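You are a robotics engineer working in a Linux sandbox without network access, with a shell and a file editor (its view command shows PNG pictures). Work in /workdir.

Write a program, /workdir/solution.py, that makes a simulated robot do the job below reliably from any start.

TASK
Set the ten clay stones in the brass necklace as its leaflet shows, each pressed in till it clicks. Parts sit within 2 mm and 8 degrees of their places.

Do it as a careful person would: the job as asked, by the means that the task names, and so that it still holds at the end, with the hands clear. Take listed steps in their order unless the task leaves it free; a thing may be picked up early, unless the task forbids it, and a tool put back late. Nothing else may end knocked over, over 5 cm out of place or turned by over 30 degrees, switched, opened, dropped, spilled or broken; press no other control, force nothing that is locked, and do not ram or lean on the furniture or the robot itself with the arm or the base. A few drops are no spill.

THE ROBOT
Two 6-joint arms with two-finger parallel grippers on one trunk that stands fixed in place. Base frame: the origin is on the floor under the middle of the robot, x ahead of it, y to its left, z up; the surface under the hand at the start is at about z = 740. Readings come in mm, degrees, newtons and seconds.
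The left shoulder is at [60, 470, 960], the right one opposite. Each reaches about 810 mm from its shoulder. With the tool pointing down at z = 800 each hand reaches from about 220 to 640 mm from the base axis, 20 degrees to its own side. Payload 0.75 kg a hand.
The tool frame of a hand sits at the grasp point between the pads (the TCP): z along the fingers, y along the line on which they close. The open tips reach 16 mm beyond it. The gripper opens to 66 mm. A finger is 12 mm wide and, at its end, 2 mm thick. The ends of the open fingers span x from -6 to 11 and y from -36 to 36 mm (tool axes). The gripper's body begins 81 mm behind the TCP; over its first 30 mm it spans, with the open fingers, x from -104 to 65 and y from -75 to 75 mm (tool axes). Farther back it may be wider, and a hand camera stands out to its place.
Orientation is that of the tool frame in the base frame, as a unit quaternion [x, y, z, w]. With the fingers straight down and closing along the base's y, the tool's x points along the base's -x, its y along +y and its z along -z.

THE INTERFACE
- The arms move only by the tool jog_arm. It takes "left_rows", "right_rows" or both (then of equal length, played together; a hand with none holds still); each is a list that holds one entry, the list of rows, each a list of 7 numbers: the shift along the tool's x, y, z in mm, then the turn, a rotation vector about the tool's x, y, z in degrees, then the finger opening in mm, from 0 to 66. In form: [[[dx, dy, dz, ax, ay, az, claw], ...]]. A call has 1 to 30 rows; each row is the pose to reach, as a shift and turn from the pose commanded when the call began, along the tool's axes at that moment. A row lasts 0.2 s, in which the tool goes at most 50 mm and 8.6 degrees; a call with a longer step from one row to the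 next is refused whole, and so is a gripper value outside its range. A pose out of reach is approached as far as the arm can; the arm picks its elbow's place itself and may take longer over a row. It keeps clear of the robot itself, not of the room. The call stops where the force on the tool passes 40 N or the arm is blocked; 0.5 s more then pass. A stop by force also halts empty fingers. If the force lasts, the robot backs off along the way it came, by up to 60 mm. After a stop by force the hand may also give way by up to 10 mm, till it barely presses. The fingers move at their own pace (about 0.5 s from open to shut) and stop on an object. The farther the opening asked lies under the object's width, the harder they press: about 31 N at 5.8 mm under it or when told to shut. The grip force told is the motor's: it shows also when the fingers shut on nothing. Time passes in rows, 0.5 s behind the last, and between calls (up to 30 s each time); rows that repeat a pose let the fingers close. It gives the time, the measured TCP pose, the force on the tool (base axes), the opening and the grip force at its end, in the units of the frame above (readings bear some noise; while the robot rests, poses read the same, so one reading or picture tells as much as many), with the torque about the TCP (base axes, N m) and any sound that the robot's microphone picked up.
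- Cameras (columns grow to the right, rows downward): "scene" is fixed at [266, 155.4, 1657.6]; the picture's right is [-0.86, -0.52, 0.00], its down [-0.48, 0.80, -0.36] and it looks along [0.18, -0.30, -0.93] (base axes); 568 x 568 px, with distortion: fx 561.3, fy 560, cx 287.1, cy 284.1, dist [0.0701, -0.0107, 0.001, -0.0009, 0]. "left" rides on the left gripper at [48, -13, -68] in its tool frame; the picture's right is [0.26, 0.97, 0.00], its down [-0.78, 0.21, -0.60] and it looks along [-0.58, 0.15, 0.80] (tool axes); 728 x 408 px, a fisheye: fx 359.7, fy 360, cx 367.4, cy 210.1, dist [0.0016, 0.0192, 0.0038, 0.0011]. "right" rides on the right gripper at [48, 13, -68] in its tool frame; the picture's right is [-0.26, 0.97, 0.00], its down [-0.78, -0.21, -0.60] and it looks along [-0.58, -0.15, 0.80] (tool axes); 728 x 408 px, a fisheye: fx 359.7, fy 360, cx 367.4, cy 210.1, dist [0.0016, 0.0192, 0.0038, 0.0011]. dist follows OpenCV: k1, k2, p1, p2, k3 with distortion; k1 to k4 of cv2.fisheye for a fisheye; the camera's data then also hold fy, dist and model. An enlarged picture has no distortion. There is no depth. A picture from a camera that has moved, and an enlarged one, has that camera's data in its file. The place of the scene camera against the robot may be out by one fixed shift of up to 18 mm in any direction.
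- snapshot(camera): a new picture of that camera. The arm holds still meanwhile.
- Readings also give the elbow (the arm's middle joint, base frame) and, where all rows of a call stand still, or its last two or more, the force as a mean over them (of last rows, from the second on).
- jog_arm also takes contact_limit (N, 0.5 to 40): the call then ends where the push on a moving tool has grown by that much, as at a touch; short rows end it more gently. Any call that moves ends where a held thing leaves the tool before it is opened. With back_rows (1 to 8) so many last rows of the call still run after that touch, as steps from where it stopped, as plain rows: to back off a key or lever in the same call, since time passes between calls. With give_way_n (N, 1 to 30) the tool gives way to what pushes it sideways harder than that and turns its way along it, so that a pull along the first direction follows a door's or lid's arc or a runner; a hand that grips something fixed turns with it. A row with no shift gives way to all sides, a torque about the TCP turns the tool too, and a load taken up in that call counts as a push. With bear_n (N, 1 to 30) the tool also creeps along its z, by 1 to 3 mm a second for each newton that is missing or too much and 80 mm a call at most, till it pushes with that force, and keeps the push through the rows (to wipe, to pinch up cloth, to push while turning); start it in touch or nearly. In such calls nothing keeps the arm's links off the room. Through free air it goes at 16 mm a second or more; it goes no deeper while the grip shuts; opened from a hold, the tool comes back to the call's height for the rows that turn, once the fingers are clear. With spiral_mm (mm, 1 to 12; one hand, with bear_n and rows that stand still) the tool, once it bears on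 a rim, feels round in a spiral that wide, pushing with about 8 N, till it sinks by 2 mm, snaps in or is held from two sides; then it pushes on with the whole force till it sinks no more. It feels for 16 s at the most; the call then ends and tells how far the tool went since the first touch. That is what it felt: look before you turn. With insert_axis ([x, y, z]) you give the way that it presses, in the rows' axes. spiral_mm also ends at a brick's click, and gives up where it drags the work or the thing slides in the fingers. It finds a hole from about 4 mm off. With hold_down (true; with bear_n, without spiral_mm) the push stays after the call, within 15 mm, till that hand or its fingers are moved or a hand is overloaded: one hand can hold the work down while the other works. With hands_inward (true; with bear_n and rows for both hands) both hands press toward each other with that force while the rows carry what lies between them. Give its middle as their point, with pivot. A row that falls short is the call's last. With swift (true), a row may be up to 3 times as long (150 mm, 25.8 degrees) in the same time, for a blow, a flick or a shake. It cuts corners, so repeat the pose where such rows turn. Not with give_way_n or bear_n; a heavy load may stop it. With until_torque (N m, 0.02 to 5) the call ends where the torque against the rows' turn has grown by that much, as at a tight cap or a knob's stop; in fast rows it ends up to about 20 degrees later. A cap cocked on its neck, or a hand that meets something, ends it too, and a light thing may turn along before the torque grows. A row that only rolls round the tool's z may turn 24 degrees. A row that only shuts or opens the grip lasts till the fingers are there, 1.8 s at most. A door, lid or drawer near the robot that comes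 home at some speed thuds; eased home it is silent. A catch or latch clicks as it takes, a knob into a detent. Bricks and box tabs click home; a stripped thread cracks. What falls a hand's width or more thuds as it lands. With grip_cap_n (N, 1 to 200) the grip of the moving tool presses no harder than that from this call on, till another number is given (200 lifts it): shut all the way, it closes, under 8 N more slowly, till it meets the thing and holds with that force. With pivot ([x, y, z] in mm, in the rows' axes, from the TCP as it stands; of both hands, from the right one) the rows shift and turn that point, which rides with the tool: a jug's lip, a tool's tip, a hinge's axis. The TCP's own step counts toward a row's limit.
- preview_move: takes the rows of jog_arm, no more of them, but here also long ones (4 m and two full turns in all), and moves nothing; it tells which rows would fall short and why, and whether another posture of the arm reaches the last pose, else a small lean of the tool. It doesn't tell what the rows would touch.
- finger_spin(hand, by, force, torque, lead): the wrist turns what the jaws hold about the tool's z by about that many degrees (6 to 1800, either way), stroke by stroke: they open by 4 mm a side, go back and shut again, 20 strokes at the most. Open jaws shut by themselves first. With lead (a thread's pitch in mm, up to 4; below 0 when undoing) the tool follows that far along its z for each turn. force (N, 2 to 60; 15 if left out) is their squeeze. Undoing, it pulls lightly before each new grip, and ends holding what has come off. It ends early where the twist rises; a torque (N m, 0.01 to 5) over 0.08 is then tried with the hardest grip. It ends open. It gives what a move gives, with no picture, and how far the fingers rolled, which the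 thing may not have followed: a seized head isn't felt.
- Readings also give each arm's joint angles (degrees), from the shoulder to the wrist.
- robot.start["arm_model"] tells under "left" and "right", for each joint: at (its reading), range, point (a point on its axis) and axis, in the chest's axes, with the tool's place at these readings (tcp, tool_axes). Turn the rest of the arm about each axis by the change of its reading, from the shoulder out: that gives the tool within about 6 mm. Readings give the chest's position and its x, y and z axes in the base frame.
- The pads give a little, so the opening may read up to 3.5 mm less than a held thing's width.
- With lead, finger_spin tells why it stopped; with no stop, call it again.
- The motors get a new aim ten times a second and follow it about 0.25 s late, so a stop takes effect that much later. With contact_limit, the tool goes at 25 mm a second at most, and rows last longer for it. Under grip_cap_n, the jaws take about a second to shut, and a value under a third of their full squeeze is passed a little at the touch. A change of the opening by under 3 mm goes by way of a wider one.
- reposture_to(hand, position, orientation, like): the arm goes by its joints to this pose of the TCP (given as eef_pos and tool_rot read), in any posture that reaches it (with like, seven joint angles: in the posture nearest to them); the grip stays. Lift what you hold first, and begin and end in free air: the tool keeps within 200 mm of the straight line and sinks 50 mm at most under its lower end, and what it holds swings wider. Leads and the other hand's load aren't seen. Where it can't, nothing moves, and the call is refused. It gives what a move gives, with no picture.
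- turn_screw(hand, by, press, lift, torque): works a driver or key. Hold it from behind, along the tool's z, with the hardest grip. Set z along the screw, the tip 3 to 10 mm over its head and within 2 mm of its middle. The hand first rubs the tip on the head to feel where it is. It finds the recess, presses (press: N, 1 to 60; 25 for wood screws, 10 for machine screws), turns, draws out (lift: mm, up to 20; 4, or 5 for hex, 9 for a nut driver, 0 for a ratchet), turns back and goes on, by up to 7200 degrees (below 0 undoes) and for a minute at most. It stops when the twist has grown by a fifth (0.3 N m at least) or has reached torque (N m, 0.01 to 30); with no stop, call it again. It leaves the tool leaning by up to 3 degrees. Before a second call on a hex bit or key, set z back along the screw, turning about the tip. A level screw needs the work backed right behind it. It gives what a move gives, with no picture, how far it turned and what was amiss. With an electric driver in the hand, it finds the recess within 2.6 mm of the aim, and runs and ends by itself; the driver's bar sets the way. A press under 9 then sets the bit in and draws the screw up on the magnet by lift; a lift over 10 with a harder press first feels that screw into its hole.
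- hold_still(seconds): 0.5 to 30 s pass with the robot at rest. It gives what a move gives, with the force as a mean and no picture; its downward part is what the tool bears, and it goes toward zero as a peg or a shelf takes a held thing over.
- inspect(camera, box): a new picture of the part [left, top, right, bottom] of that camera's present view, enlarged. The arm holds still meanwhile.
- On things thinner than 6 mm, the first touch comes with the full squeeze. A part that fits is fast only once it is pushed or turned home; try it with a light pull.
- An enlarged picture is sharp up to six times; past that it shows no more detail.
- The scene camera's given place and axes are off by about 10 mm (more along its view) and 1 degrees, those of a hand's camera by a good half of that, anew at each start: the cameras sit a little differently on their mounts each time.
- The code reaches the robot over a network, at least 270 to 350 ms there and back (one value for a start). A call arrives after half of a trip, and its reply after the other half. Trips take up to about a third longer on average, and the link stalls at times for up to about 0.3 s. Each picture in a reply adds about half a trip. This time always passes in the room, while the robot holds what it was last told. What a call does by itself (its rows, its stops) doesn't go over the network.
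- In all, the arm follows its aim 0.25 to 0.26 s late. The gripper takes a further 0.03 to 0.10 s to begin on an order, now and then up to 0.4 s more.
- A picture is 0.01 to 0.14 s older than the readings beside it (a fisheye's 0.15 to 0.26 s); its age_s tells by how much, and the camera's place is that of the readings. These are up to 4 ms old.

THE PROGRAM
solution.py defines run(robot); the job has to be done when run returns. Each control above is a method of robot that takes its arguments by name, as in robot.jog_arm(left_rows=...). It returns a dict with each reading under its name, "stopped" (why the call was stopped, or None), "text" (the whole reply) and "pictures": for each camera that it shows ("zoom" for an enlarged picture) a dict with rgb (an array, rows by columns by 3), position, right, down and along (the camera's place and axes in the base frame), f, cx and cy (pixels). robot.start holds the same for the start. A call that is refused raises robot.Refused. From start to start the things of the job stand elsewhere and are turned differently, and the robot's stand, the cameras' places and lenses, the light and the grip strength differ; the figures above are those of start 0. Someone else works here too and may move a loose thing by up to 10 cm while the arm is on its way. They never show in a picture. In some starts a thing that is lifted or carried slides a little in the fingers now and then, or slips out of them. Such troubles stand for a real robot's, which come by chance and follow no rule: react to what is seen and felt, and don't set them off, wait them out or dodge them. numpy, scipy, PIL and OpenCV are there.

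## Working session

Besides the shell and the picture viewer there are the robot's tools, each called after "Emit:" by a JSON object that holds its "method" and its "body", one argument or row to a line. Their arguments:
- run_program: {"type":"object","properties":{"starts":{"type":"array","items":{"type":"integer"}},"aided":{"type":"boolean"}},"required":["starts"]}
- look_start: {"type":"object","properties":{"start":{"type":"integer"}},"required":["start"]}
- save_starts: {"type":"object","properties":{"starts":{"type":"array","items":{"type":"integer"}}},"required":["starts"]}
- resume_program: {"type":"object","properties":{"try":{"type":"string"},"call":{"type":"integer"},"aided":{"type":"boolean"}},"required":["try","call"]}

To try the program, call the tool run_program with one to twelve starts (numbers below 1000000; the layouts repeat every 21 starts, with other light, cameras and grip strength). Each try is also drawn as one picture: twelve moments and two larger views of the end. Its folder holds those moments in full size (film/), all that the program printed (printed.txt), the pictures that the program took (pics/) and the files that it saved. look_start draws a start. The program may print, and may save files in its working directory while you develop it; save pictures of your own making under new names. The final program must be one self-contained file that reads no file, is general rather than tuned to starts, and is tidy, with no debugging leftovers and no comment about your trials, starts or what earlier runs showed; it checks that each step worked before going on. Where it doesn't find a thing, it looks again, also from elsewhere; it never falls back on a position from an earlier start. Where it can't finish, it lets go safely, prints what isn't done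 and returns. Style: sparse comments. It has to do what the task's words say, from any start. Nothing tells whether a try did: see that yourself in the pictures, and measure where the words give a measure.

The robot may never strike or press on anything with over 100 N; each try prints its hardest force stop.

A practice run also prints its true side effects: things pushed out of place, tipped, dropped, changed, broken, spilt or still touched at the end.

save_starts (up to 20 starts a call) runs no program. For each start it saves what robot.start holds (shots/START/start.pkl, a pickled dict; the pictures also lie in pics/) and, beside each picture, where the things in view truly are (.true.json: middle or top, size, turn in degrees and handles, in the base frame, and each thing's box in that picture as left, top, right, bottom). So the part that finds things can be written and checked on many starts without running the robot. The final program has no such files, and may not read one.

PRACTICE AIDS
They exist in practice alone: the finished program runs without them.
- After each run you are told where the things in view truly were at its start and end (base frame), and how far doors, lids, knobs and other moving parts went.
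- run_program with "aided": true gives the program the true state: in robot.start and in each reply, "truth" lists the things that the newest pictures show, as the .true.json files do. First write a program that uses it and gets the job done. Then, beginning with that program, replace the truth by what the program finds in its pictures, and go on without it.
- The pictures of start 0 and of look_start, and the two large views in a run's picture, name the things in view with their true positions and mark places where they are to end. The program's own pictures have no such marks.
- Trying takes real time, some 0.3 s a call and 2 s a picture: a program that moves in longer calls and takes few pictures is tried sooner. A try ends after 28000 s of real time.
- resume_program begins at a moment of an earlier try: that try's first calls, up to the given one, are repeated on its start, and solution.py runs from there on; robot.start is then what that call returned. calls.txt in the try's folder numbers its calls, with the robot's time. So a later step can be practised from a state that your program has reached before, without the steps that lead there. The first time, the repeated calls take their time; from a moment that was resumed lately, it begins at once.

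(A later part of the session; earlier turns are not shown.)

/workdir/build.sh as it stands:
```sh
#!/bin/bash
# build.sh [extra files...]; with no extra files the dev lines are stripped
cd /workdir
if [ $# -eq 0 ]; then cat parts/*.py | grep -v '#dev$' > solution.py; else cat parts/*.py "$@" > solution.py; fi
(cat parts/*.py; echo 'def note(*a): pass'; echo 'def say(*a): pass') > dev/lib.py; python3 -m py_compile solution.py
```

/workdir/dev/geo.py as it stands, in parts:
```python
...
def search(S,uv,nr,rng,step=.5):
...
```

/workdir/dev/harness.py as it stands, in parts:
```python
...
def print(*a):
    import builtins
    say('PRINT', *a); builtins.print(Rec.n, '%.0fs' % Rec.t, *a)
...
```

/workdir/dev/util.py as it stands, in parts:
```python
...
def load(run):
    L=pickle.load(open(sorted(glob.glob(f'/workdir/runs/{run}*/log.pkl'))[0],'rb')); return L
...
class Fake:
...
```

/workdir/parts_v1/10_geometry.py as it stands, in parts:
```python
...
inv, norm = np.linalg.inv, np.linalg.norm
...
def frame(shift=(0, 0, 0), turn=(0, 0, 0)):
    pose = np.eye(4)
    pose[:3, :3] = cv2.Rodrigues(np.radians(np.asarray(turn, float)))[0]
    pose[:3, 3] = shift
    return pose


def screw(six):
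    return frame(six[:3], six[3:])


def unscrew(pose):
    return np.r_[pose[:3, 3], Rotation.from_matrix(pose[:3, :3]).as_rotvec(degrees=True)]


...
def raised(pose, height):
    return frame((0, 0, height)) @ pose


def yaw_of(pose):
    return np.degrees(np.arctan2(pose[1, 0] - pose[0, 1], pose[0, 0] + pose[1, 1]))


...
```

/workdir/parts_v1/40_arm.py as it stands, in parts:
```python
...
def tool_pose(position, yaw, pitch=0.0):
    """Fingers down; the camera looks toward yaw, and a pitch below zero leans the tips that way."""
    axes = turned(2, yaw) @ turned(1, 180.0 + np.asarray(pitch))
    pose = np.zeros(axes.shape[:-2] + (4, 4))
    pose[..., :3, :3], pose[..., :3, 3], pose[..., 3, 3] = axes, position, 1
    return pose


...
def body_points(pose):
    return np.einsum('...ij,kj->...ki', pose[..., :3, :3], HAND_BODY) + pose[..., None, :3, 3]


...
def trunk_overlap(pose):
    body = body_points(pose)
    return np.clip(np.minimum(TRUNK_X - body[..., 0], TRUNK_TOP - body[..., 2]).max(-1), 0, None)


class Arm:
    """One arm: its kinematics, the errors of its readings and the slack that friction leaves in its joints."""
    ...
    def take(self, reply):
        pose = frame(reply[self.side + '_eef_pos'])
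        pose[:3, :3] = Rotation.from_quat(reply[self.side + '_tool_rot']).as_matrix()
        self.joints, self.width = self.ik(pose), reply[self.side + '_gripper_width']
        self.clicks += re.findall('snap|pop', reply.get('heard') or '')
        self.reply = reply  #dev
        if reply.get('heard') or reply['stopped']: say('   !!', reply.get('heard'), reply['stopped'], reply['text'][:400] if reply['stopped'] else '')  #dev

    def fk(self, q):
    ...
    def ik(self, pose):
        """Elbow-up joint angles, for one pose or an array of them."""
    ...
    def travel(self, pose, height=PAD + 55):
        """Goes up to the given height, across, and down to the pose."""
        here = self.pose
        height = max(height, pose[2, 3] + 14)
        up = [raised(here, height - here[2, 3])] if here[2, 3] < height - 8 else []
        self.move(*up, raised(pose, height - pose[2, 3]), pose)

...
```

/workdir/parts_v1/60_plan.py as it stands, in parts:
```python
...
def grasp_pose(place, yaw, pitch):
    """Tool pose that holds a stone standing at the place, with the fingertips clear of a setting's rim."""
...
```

```bash
cd /workdir && cat runs/013_start19/said.txt | sed 's/np.float64(\([^)]*\))/\1/g; s/array(//g' | cut -c1-170 | grep -v held | tail -n 60
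```

```text
118 194s rel [-0.99  0.93 23.89  0.18 -0.21 -0.1 ] neck 181 0.91 [ 0.1   0.76  0.12 -0.04 -0.06  0.04]
120 196s rel [-0.61 -0.85  6.83 -0.39 -0.24 -0.06] neck 125 0.91 [ 0.15  0.09 -0.02  0.04 -0.1   0.03]
122 198s rel [-0.35 -0.64  6.63 -0.36 -0.28 -0.05] neck 122 0.89 [ 0.04  0.03  0.03  0.03 -0.1   0.02]
124 200s rel [-0.41  0.39  3.42 -0.17 -0.04  0.4 ] neck 117 0.91 [ 0.09 -0.15 -0.3   0.03 -0.08 -0.  ]
127 203s seated (120, 1.0, [-0.21, -0.12,  1.61, -1.43,  0.07, -0.17])) neck 220 0.92 [-0.05  0.06  0.27 -0.08 -0.06 -0.07]
130 208s    !! snap None 
130 208s press 8 [2.4, -2.8, 13.7] [ 1.01 -1.07  0.54]
131 209s SET 3 ['snap']
131 209s hop pink square 4 right cost 2.3 0 24 90 4
135 220s stones [('pink ', 227.7, -150.3, 739.4, 28.3, 0.2)]
137 222s pick 120 1.0 [ 0.11  0.11 -0.45 -0.32  0.02  0.19] miss [-1.6  -0.22 -2.82 -0.01 -0.4   0.28] h 1.9
139 224s pick 120 1.0 [-0.07 -0.12 -0.54 -0.32  0.02  0.18] miss [-1.55  1.03  0.48  0.18  0.48 -0.18] h -1.1
140 226s width 17.8 18.999683961432623
142 230s rel [-0.57  1.5  22.76  0.12 -0.15  0.24] neck 103 0.95 [ 0.53 -0.28  0.39 -0.01 -0.16  0.26]
144 232s rel [ 0.41 -0.67  9.28 -0.31 -0.41  0.51] neck 113 0.95 [ 0.15  0.05  0.48 -0.02 -0.07 -0.08]
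146 233s rel [ 0.84  0.42  8.04 -0.   -0.52  0.31] neck 109 0.96 [ 0.16 -0.02  0.26 -0.01 -0.05 -0.02]
148 235s rel [ 0.06 -0.85  8.24 -0.55 -0.29 -0.15] neck 108 0.96 [-0.11 -0.03  0.26 -0.01 -0.04  0.01]
150 237s rel [ 0.85 -0.38  4.38 -0.06 -0.72  0.15] neck 102 0.96 [ 0.16  0.35  0.05  0.01 -0.01  0.15]
152 239s rel [ 0.63 -0.3   3.87 -0.05 -0.66  0.15] neck 102 0.97 [0.22 0.37 0.16 0.01 0.   0.14]
155 242s seated (120, 1.0, [-0.35,  0.14,  2.  , -0.26, -0.  , -1.18])) neck 193 0.89 [0.19 0.3  0.59 0.07 0.13 0.18]
157 245s    !! snap None 
158 247s press 8 [8.9, 9.1, 17.3] [1.21 0.75 0.96]
159 248s SET 4 ['snap']
159 248s hop teal oval 6 right cost 0.3 0 8 0 6
161 252s stones [('teal ', 321.5, -235.2, 739.4, 40.9, 0.0)]
163 254s pick 120 1.0 [ 0.14  0.03  0.09  0.04 -0.01 -0.33] miss [-0.91 -2.88 -2.86  0.09 -0.2  -0.55] h 2.7
165 256s pick 120 1.0 [ 0.18 -0.06  0.05  0.08 -0.01 -0.29] miss [ 0.38 -0.08  0.69 -0.74  0.24  0.29] h -0.6
166 258s width 14.3 15.9987411579815
168 262s rel [-2.1  -2.43 18.33 -0.34  0.69  0.35] neck 189 0.91 [-0.98  0.85  0.13 -0.19 -0.06  0.03]
170 264s rel [ 0.84  1.53 10.37  0.49  0.06 -0.02] neck 190 0.93 [-0.41  0.04 -0.03 -0.12 -0.1   0.05]
172 266s rel [ 0.68 -0.41  7.88 -0.06  0.04 -0.04] neck 186 0.91 [ 0.17  0.11  0.08 -0.1  -0.07 -0.01]
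174 268s rel [-0.41  0.4   2.74  0.    0.25  0.09] neck 182 0.89 [ 0.02  0.16  0.15 -0.09 -0.07 -0.07]
177 271s seated (114, 0.95, [-0.18, -0.25,  1.26,  0.38, -0.7 ,  0.13])) neck 267 0.93 [ 0.07 -0.04  0.43 -0.03 -0.05 -0.16]
179 274s    !! snap None 
180 276s press 8 [5.6, 4.6, 14.9] [0.99 1.15 0.47]
181 278s SET 6 ['snap']
181 278s hop teal oval 5 left cost 133.2 180 0 180 5
181 278s PRINT Trying again: the teal oval stone is out of reach.
184 284s stones [('teal ', 227.3, -34.7, 739.4, 93.2, 0.1)]
184 284s hop teal oval 5 left cost 133.2 180 0 180 5
184 284s PRINT Trying again: the teal oval stone is out of reach.
187 287s stones [('teal ', 227.3, -34.7, 739.4, 93.8, 0.1)]
187 287s hop teal oval 5 left cost 133.2 180 0 180 5
187 287s PRINT Trying again: the teal oval stone is out of reach.
190 291s stones [('teal ', 227.3, -34.9, 739.4, 93.5, 0.1)]
190 291s hop teal oval 5 left cost 133.2 180 0 180 5
190 291s PRINT Trying again: the teal oval stone is out of reach.
193 295s stones [('teal ', 227.5, -34.8, 739.4, 93.4, 0.1)]
193 295s hop teal oval 5 left cost 133.2 180 0 180 5
193 295s PRINT Trying again: the teal oval stone is out of reach.
196 298s stones [('teal ', 227.5, -34.8, 739.4, 93.4, 0.1)]
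196 298s hop teal oval 5 left cost 133.2 180 0 180 5
196 298s PRINT Trying again: the teal oval stone is out of reach.
199 302s stones [('teal ', 227.3, -35.1, 739.4, 93.7, 0.1)]
199 302s hop teal oval 5 left cost 133.2 180 0 180 5
199 302s PRINT Trying again: the teal oval stone is out of reach.
202 306s stones [('teal ', 227.4, -35.0, 739.4, 93.6, 0.1)]
202 306s hop teal oval 5 left cost 133.2 180 0 180 5
202 306s PRINT Stopped: the teal oval stone is out of reach.
204 313s PRINT Not set: teal oval, yellow round, yellow round, purple teardrop.
```

```bash
cd /workdir/dev && cat > t38.py <<'E'
from util import *
L=load('013_start19'); i=0; arms={s:Arm(Fake(L),s,[]) for s in('left','right')}; a=arms['right']; cmd=a.fk(a.joints)
for n,k,r in L:
    if n not in('note','start'):
        i+=1
        if n=='jog_arm' and 'right_rows' in k:
            rows=k['right_rows'][0]; new=[cmd@screw(np.array(x[:6])) for x in rows]; cmd=new[-1]
            a.take(r)
            if 178<i<200:
                print(i,len(rows),'cmd',cmd[:3,3],'meas',a.fk(a.joints)[:3,3],'lag',a.ik(cmd)-a.joints,[l for l in r['text'].split('\n') if 'out of' in l])
                if i==186:
                    for p in new: print('    ',p[:3,3],round(yaw_of(p@frame(turn=(0,180,0)))),round(np.degrees(np.arcsin(p[2,0]))),trunk_overlap(p),body_points(p)[np.argmin(body_points(p)[:,0])])
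E
python3 t38.py
```

```text
179 2 cmd [ 414.12 -108.5   779.9 ] meas [ 416.2 -107.9  782.3] lag [-0.04  0.07  0.45  0.42 -0.22 -0.41] []
180 3 cmd [ 410.65 -113.8   768.69] meas [ 416.3 -108.   781.6] lag [ 0.04  0.98  0.96 -0.27 -0.26 -0.03] []
181 3 cmd [ 420.35 -102.68  824.79] meas [ 415.9 -107.2  803. ] lag [-0.   -2.05 -0.72  0.08  0.85  0.11] []
182 3 cmd [ 419.08 -103.27  855.26] meas [ 412.8 -110.1  830.6] lag [ 0.04 -1.85 -1.7   0.13  1.03  0.17] []
183 18 cmd [201.7  -57.96 844.83] meas [204.4 -57.1 851. ] lag [ 0.09  0.7   0.2   0.52 -0.24 -0.33] []
185 3 cmd [205.94 -50.63 900.39] meas [205.2 -55.7 883.4] lag [-0.11 -1.99 -0.31  0.66 -0.23 -0.2 ] []
186 4 cmd [204.73 -58.42 840.9 ] meas [206.3 -55.4 851.7] lag [-0.22  0.89  0.94  0.77 -1.18 -0.46] ["right hand out of reach, approached as far as the arm can: row 3 (row 3: the arm would meet the robot's body; short by 6.0 mm and 0.0 degrees)"]
     [205.41 -53.81 877.49] 65 -2 0.0 [131.67 -49.11 963.23]
     [204.47 -58.13 854.85] 64 0 0.0 [131.8  -50.99 941.34]
     [204.73 -58.42 840.9 ] 64 0 0.0 [131.95 -51.01 927.27]
     [204.73 -58.42 840.9 ] 64 0 0.0 [131.95 -51.01 927.27]
188 3 cmd [206.96 -49.96 896.84] meas [205.9 -55.8 883.1] lag [-0.01 -1.6  -0.25  0.43 -0.69 -0.19] []
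189 4 cmd [202.46 -58.63 836.94] meas [205.5 -56.  851.1] lag [ 0.09  1.12  1.3   0.52 -1.97 -0.22] ["right hand out of reach, approached as far as the arm can: row 3 (row 3: the arm would meet the robot's body; short by 5.0 mm and 0.0 degrees)"]
191 4 cmd [206.58 -49.9  893.33] meas [206.9 -53.  885.4] lag [-0.   -1.67  1.1   0.55 -2.   -0.19] []
192 4 cmd [201.98 -61.01 832.17] meas [206.2 -58.6 851.3] lag [ 0.27  1.6   1.63  0.51 -2.83 -0.19] ["right hand out of reach, approached as far as the arm can: row 3 (row 3: the arm would meet the robot's body; short by 5.0 mm and 0.0 degrees)"]
194 3 cmd [205.91 -53.66 888.18] meas [207.6 -57.7 884.3] lag [ 0.21 -1.21  1.21  0.59 -2.46  0.02] []
195 4 cmd [200.7  -60.1  827.82] meas [204.9 -58.6 851.6] lag [ 0.28  2.35  1.4   0.62 -3.13 -0.03] ["right hand out of reach, approached as far as the arm can: row 3 (row 3: the arm would meet the robot's body; short by 5.0 mm and 0.0 degrees)"]
197 4 cmd [203.79 -53.01 884.15] meas [203.8 -56.8 886.3] lag [ 0.01 -0.62  1.54  0.59 -3.34 -0.26] []
198 4 cmd [203.63 -60.77 822.42] meas [204.7 -57.6 851.3] lag [-0.14  2.88  1.65  0.52 -3.81 -0.31] ["right hand out of reach, approached as far as the arm can: row 3 (row 3: the arm would meet the robot's body; short by 5.0 mm and 0.0 degrees)"]
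```

```bash
cd /workdir && ls runs/013_start19 runs/013_start19/film; cat runs/013_start19/printed.txt | tail -30
```

```text
runs/013_start19:
calls.txt
film
film.png
log.pkl
pics
printed.txt
said.txt
solution.py

runs/013_start19/film:
00_0s.png
01_25s.png
02_42s.png
03_67s.png
04_88s.png
05_108s.png
06_135s.png
07_159s.png
08_194s.png
09_230s.png
10_271s.png
11_313s.png
181 278s Trying again: the teal oval stone is out of reach.
184 284s Trying again: the teal oval stone is out of reach.
187 287s Trying again: the teal oval stone is out of reach.
190 291s Trying again: the teal oval stone is out of reach.
193 295s Trying again: the teal oval stone is out of reach.
196 298s Trying again: the teal oval stone is out of reach.
199 302s Trying again: the teal oval stone is out of reach.
202 306s Stopped: the teal oval stone is out of reach.
204 313s Not set: teal oval, yellow round, yellow round, purple teardrop.
```

```bash
cd /workdir && ls shots | tr '\n' ' '; grep -l "plan(" dev/t*.py; cat dev/$(grep -l "plan(" dev/t*.py | xargs -n1 basename | tail -1); python3 - <<'E'
import json,glob
for s in range(21):
    f=glob.glob(f'/workdir/shots/{s}/pics/*scene*.true.json')
    if not f: print(s,'none'); continue
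    T=json.load(open(f[0])); 
    if s==0: print(str(T)[:600])
E
```

```text
0 1 10 11 12 13 14 15 16 17 18 19 2 3 4 5 6 7 8 9 dev/t17.py
from util import *
import json,time
ALL=json.load(open('all.json')); L=load('009'); arms=[Arm(Fake(L),s) for s in('left','right')]
KN={'large':LARGE,'small':SMALL,'squar':PINK,'oval ':TEAL,'round':YELLOW,'purpl':PURPLE}
for i,T in ALL.items():
    N=level(*[t for t in T if t['name']=='setting pad'][0]['centre'][:2],PAD); st=[(KN[t['name'][:5]],level(*t['centre'][:2],TABLE,t['yaw']+90)) for t in T if 'stone' in t['name']]
    for a in arms: a.fence=N[0,3]+132
    out=[]; t=time.time(); placed=[]
    for idx,(k,x,y) in enumerate(SETTINGS):
        c=[s for s in st if s[0] is k]
        if not c: continue
        s=max(c,key=lambda s:s[1][1,3]); st=[z for z in st if z is not s]; pose=s[1]
        ob=np.vstack([apply(p,lift(kk.outline[::10],0))[:,:2] for kk,p in st+placed]+[np.zeros((0,2))])
        pad=apply(N,lift(resample(np.array([(122,110),(-122,110),(-122,-110),(122,-110.)]),np.array([(122,110),(-122,110),(-122,-110),(122,-110.)]),200),0))[:,:2]
        goal=Stop(arms,k,N@seat(idx),ob,idx); rests=[Stop(arms,k,N@level(*p,0),np.vstack([ob,apply(N,RIMS[0])[:,:2]])) for p in((-88,66),(-88,-66),(30,0))]; o=''
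        for n in range(4):
            h=plan(arms,k,Stop(arms,k,pose,np.vstack([ob,pad]) if n==0 else ob),goal,rests); o+=f'{h.arm.side[0]}{h.pitch}'+(f'({h.cost:.0f})' if n==0 else '')
            if h.stop is goal: break
            pose=h.stop.pose@level(0,0,0,h.turn); o+='>'
        out.append(k.name[0]+':'+o); placed.append((k,N@seat(idx)))
    print(i,N[:2,3],round(time.time()-t,1),' '.join(out))
{'time_s': 0.0, 'things': [{'name': 'large daisy stone', 'centre': [587.0, -229.0, 745.0], 'size': [34.0, 34.0, 11.0], 'yaw': 96.0, 'tilt': 0, 'foot_top_z': [740.0, 751.0], 'box': [220, 196, 240, 215]}, {'name': 'small daisy stone', 'centre': [587.0, 185.0, 745.0], 'size': [25.0, 25.0, 11.0], 'yaw': -99.0, 'tilt': 0, 'foot_top_z': [740.0, 751.0], 'box': [74, 396, 92, 413]}, {'name': 'small daisy stone', 'centre': [424.0, -257.0, 745.0], 'size': [25.0, 25.0, 11.0], 'yaw': -103.0, 'tilt': 0, 'foot_top_z': [740.0, 751.0], 'box': [308, 230, 324, 245]}, {'name': 'square pink stone', 'centre': [475.
20 none
```

View /workdir/runs/013_start19/film/11_313s.png

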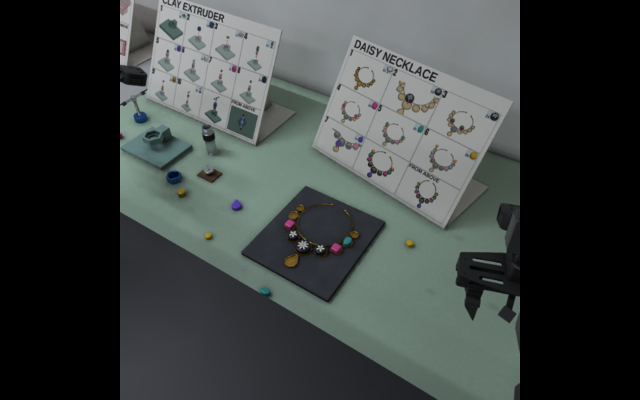

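```bash
cd /workdir && cat > dev/e3.py <<'E'
import pickle
def run(robot):
    arm = Arm(robot, 'right', []); arm.opening = 40.
    Arm(robot, 'left', []).travel(tool_pose((300, 430, 900), -20), 1000)
    arm.travel(tool_pose((330, -100, 880), 30))
    back = inv(arm.fk(arm.aim)); out = []
    for y in (-35, -170):
      for z in (0, 45):
        for yaw in range(-60, 211, 30):
            for pitch in (0, 20, -20):
                xs = np.arange(290, 150, -5)
                P = [raised(grasp_pose(np.array([x, y, 740.]), yaw, pitch), z) for x in xs]
                mid = tool_pose((330, -100, 880), (30 + yaw) / 2)
                rows = [unscrew(back @ p).tolist() + [40.] for p in [mid] + P]
                try: t = robot.preview_move(right_rows=[rows])['text']
                except robot.Refused as e: t = 'REF ' + str(e)
                out.append((y, z, yaw, pitch, t))
    pickle.dump(out, open('probe.pkl', 'wb'))
E
cat > /tmp/nodev.py <<'E'
def note(*a): pass
def say(*a): pass
E
./build.sh /tmp/nodev.py dev/e3.py
```

```text
(no output)
```

Emit:
{"method": "run_program", "body": {
  "starts": [19]
}}

```text
start 19: the program ran to its end; ended at 55 s after 123 calls; force stops 0; side effects: none; picture: runs/014_start19/film.png
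truly, at the start (base frame, mm): large daisy stone middle [410.0, -344.0, 745.0], turned 24.0 degrees; small daisy stone middle [298.0, 261.0, 745.0], turned -120.0 degrees; small daisy stone middle [469.0, -325.0, 745.0], turned -80.0 degrees; square pink stone middle [454.0, 118.0, 745.0], turned 177.0 degrees; square pink stone middle [229.0, -148.0, 745.0], turned 119.0 degrees; oval teal stone middle [226.0, -33.0, 745.0], turned -175.0 degrees; oval teal stone middle [322.0, -232.0, 745.0], turned 131.0 degrees; round yellow stone middle [271.0, 159.0, 745.0], turned 131.0 degrees; round yellow stone middle [491.0, -222.0, 745.0], turned -65.0 degrees; purple teardrop stone middle [377.0, 171.0, 745.0], turned -49.0 degrees; brass necklace middle [394.0, -40.0, 753.0], turned -90.0 degrees; setting pad middle [395.0, -40.0, 745.0], turned -90.0 degrees; die disc middle [425.0, 300.0, 757.0], turned -90.0 degrees; brass piston middle [335.0, 305.0, 748.0], turned -90.0 degrees; die rest middle [425.0, 300.0, 747.0], turned -90.0 degrees; necklace leaflet middle [707.0, -81.0, 873.0], turned -102.0 degrees
truly, at the end (base frame, mm): large daisy stone middle [410.0, -344.0, 745.0], turned 24.0 degrees; small daisy stone middle [298.0, 261.0, 745.0], turned -120.0 degrees; small daisy stone middle [469.0, -325.0, 745.0], turned -80.0 degrees; square pink stone middle [454.0, 118.0, 745.0], turned 177.0 degrees; square pink stone middle [229.0, -148.0, 745.0], turned 119.0 degrees; oval teal stone middle [226.0, -33.0, 745.0], turned -175.0 degrees; oval teal stone middle [322.0, -232.0, 745.0], turned 131.0 degrees; round yellow stone middle [271.0, 159.0, 745.0], turned 131.0 degrees; round yellow stone middle [491.0, -222.0, 745.0], turned -65.0 degrees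; purple teardrop stone middle [377.0, 171.0, 745.0], turned -49.0 degrees; brass necklace middle [394.0, -40.0, 753.0], turned -90.0 degrees; setting pad middle [395.0, -40.0, 745.0], turned -90.0 degrees; extruder nozzle middle [365.0, 360.0, 749.0], turned -90.0 degrees; brass piston middle [335.0, 305.0, 748.0], turned -90.0 degrees; extruder stand middle [425.0, 485.0, 765.0], turned -90.0 degrees; die disc middle [425.0, 300.0, 757.0], turned -90.0 degrees
```

```bash
cd /workdir/dev && cat > t39.py <<'E'
from util import *
import re
O=pickle.load(open('/workdir/runs/014_start19/probe.pkl','rb'))
print(O[0][4][:900]); xs=np.arange(290,150,-5)
for y,z,yaw,pitch,t in O:
    m=re.findall(r'row (\d+)[^;]*?body',t)
    rows=re.search(r'rows? ([\d, ]+)',t)
    P=np.array([raised(grasp_pose(np.array([x,y,740.]),yaw,pitch),z) for x in xs]); ov=trunk_overlap(P)
    mine=xs[np.argmax(ov>0)] if (ov>0).any() else None
    first=int(m[0]) if m else None
    print(y,z,yaw,pitch,'model',mine,'robot',xs[first-2] if first else None,'|',t.split('\n')[0][:110] if not first else '')
E
python3 t39.py
```

```text
right hand would fall short: row 16, 17, 18, 19, 20, 21, 22, 23, 24, 25, 26, 27, 28, 29 (row 16: the arm would meet the robot's body; short by 7.0 mm and 0.0 degrees; no clear posture reaches the last pose from here)
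-35 0 -60 0 model 270 robot 220 | 
-35 0 -60 20 model 255 robot 215 | 
-35 0 -60 -20 model 280 robot 255 | 
-35 0 -30 0 model 255 robot 215 | 
-35 0 -30 20 model 230 robot 195 | 
-35 0 -30 -20 model 275 robot 240 | 
-35 0 0 0 model 255 robot 220 | 
-35 0 0 20 model 225 robot 175 | 
-35 0 0 -20 model 275 robot 255 | 
-35 0 30 0 model 255 robot 220 | 
-35 0 30 20 model 230 robot 195 | 
-35 0 30 -20 model 275 robot 255 | 
-35 0 60 0 model 270 robot 220 | 
-35 0 60 20 model 255 robot 215 | 
-35 0 60 -20 model 280 robot 255 | 
-35 0 90 0 model 265 robot 215 | 
-35 0 90 20 model 265 robot 245 | 
-35 0 90 -20 model 265 robot 245 | 
-35 0 120 0 model 270 robot 225 | 
-35 0 120 20 model 290 robot 260 | 
-35 0 120 -20 model 255 robot 220 | 
-35 0 150 0 model 290 robot 220 | 
-35 0 150 20 model 290 robot 290 | 
-35 0 150 -20 model 230 robot 200 | 
-35 0 180 0 model 290 robot 200 | 
-35 0 180 20 model 290 robot 290 | 
-35 0 180 -20 model 190 robot 180 | 
-35 0 210 0 model 290 robot 220 | 
-35 0 210 20 model 290 robot 290 | 
-35 0 210 -20 model 230 robot 200 | 
-35 45 -60 0 model None robot 210 | 
-35 45 -60 20 model 230 robot 205 | 
-35 45 -60 -20 model 280 robot 220 | 
-35 45 -30 0 model None robot 200 | 
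-35 45 -30 20 model 180 robot 190 | 
-35 45 -30 -20 model 275 robot 210 | 
-35 45 0 0 model None robot 185 | 
-35 45 0 20 model None robot 180 | 
-35 45 0 -20 model 275 robot 195 | 
-35 45 30 0 model None robot 200 | 
-35 45 30 20 model 180 robot 190 | 
-35 45 30 -20 model 275 robot 210 | 
-35 45 60 0 model None robot 210 | 
-35 45 60 20 model 230 robot 205 | 
-35 45 60 -20 model 280 robot 220 | 
-35 45 90 0 model None robot 210 | 
-35 45 90 20 model 265 robot 210 | 
-35 45 90 -20 model 265 robot 210 | 
-35 45 120 0 model None robot 215 | 
-35 45 120 20 model 290 robot 225 | 
-35 45 120 -20 model 235 robot 205 | 
-35 45 150 0 model None robot 205 | 
-35 45 150 20 model 290 robot 220 | 
-35 45 150 -20 model 185 robot 195 | 
-35 45 180 0 model None robot 190 | 
-35 45 180 20 model 290 robot 205 | 
-35 45 180 -20 model None robot 180 | 
-35 45 210 0 model None robot 205 | 
-35 45 210 20 model 290 robot 220 | 
-35 45 210 -20 model 185 robot 195 | 
-170 0 -60 0 model 270 robot 220 | 
-170 0 -60 20 model 255 robot 220 | 
-170 0 -60 -20 model 280 robot 255 | 
-170 0 -30 0 model 255 robot 215 | 
-170 0 -30 20 model 230 robot 195 | 
-170 0 -30 -20 model 275 robot 240 | 
-170 0 0 0 model 255 robot 220 | 
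-170 0 0 20 model 225 robot 175 | 
-170 0 0 -20 model 275 robot 255 | 
-170 0 30 0 model 255 robot 220 | 
-170 0 30 20 model 230 robot 195 | 
-170 0 30 -20 model 275 robot 255 | 
-170 0 60 0 model 270 robot 220 | 
-170 0 60 20 model 255 robot 220 | 
-170 0 60 -20 model 280 robot 255 | 
-170 0 90 0 model 265 robot 215 | 
-170 0 90 20 model 265 robot 245 | 
-170 0 90 -20 model 265 robot 245 | 
-170 0 120 0 model 270 robot 225 | 
-170 0 120 20 model 290 robot 260 | 
-170 0 120 -20 model 255 robot 220 | 
-170 0 150 0 model 290 robot 220 | 
-170 0 150 20 model 290 robot 290 | 
-170 0 150 -20 model 230 robot 200 | 
-170 0 180 0 model 290 robot 200 | 
-170 0 180 20 model 290 robot 290 | 
-170 0 180 -20 model 190 robot 180 | 
-170 0 210 0 model 290 robot 220 | 
-170 0 210 20 model 290 robot 290 | 
-170 0 210 -20 model 230 robot 200 | 
-170 45 -60 0 model None robot 210 | 
-170 45 -60 20 model 230 robot 205 | 
-170 45 -60 -20 model 280 robot 220 | 
-170 45 -30 0 model None robot 200 | 
-170 45 -30 20 model 180 robot 190 | 
-170 45 -30 -20 model 275 robot 215 | 
-170 45 0 0 model None robot 185 | 
-170 45 0 20 model None robot 180 | 
-170 45 0 -20 model 275 robot 195 | 
-170 45 30 0 model None robot 200 | 
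-170 45 30 20 model 180 robot 190 | 
-170 45 30 -20 model 275 robot 210 | 
-170 45 60 0 model None robot 210 | 
-170 45 60 20 model 230 robot 205 | 
-170 45 60 -20 model 280 robot 220 | 
-170 45 90 0 model None robot 210 | 
-170 45 90 20 model 265 robot 215 | 
-170 45 90 -20 model 265 robot 210 | 
-170 45 120 0 model None robot 215 | 
-170 45 120 20 model 290 robot 225 | 
-170 45 120 -20 model 235 robot 205 | 
-170 45 150 0 model None robot 205 | 
-170 45 150 20 model 290 robot 225 | 
-170 45 150 -20 model 185 robot 195 | 
-170 45 180 0 model None robot 190 | 
-170 45 180 20 model 290 robot 205 | 
-170 45 180 -20 model None robot 180 | 
-170 45 210 0 model None robot 210 | 
-170 45 210 20 model 290 robot 225 | 
-170 45 210 -20 model 185 robot 195 | 
```

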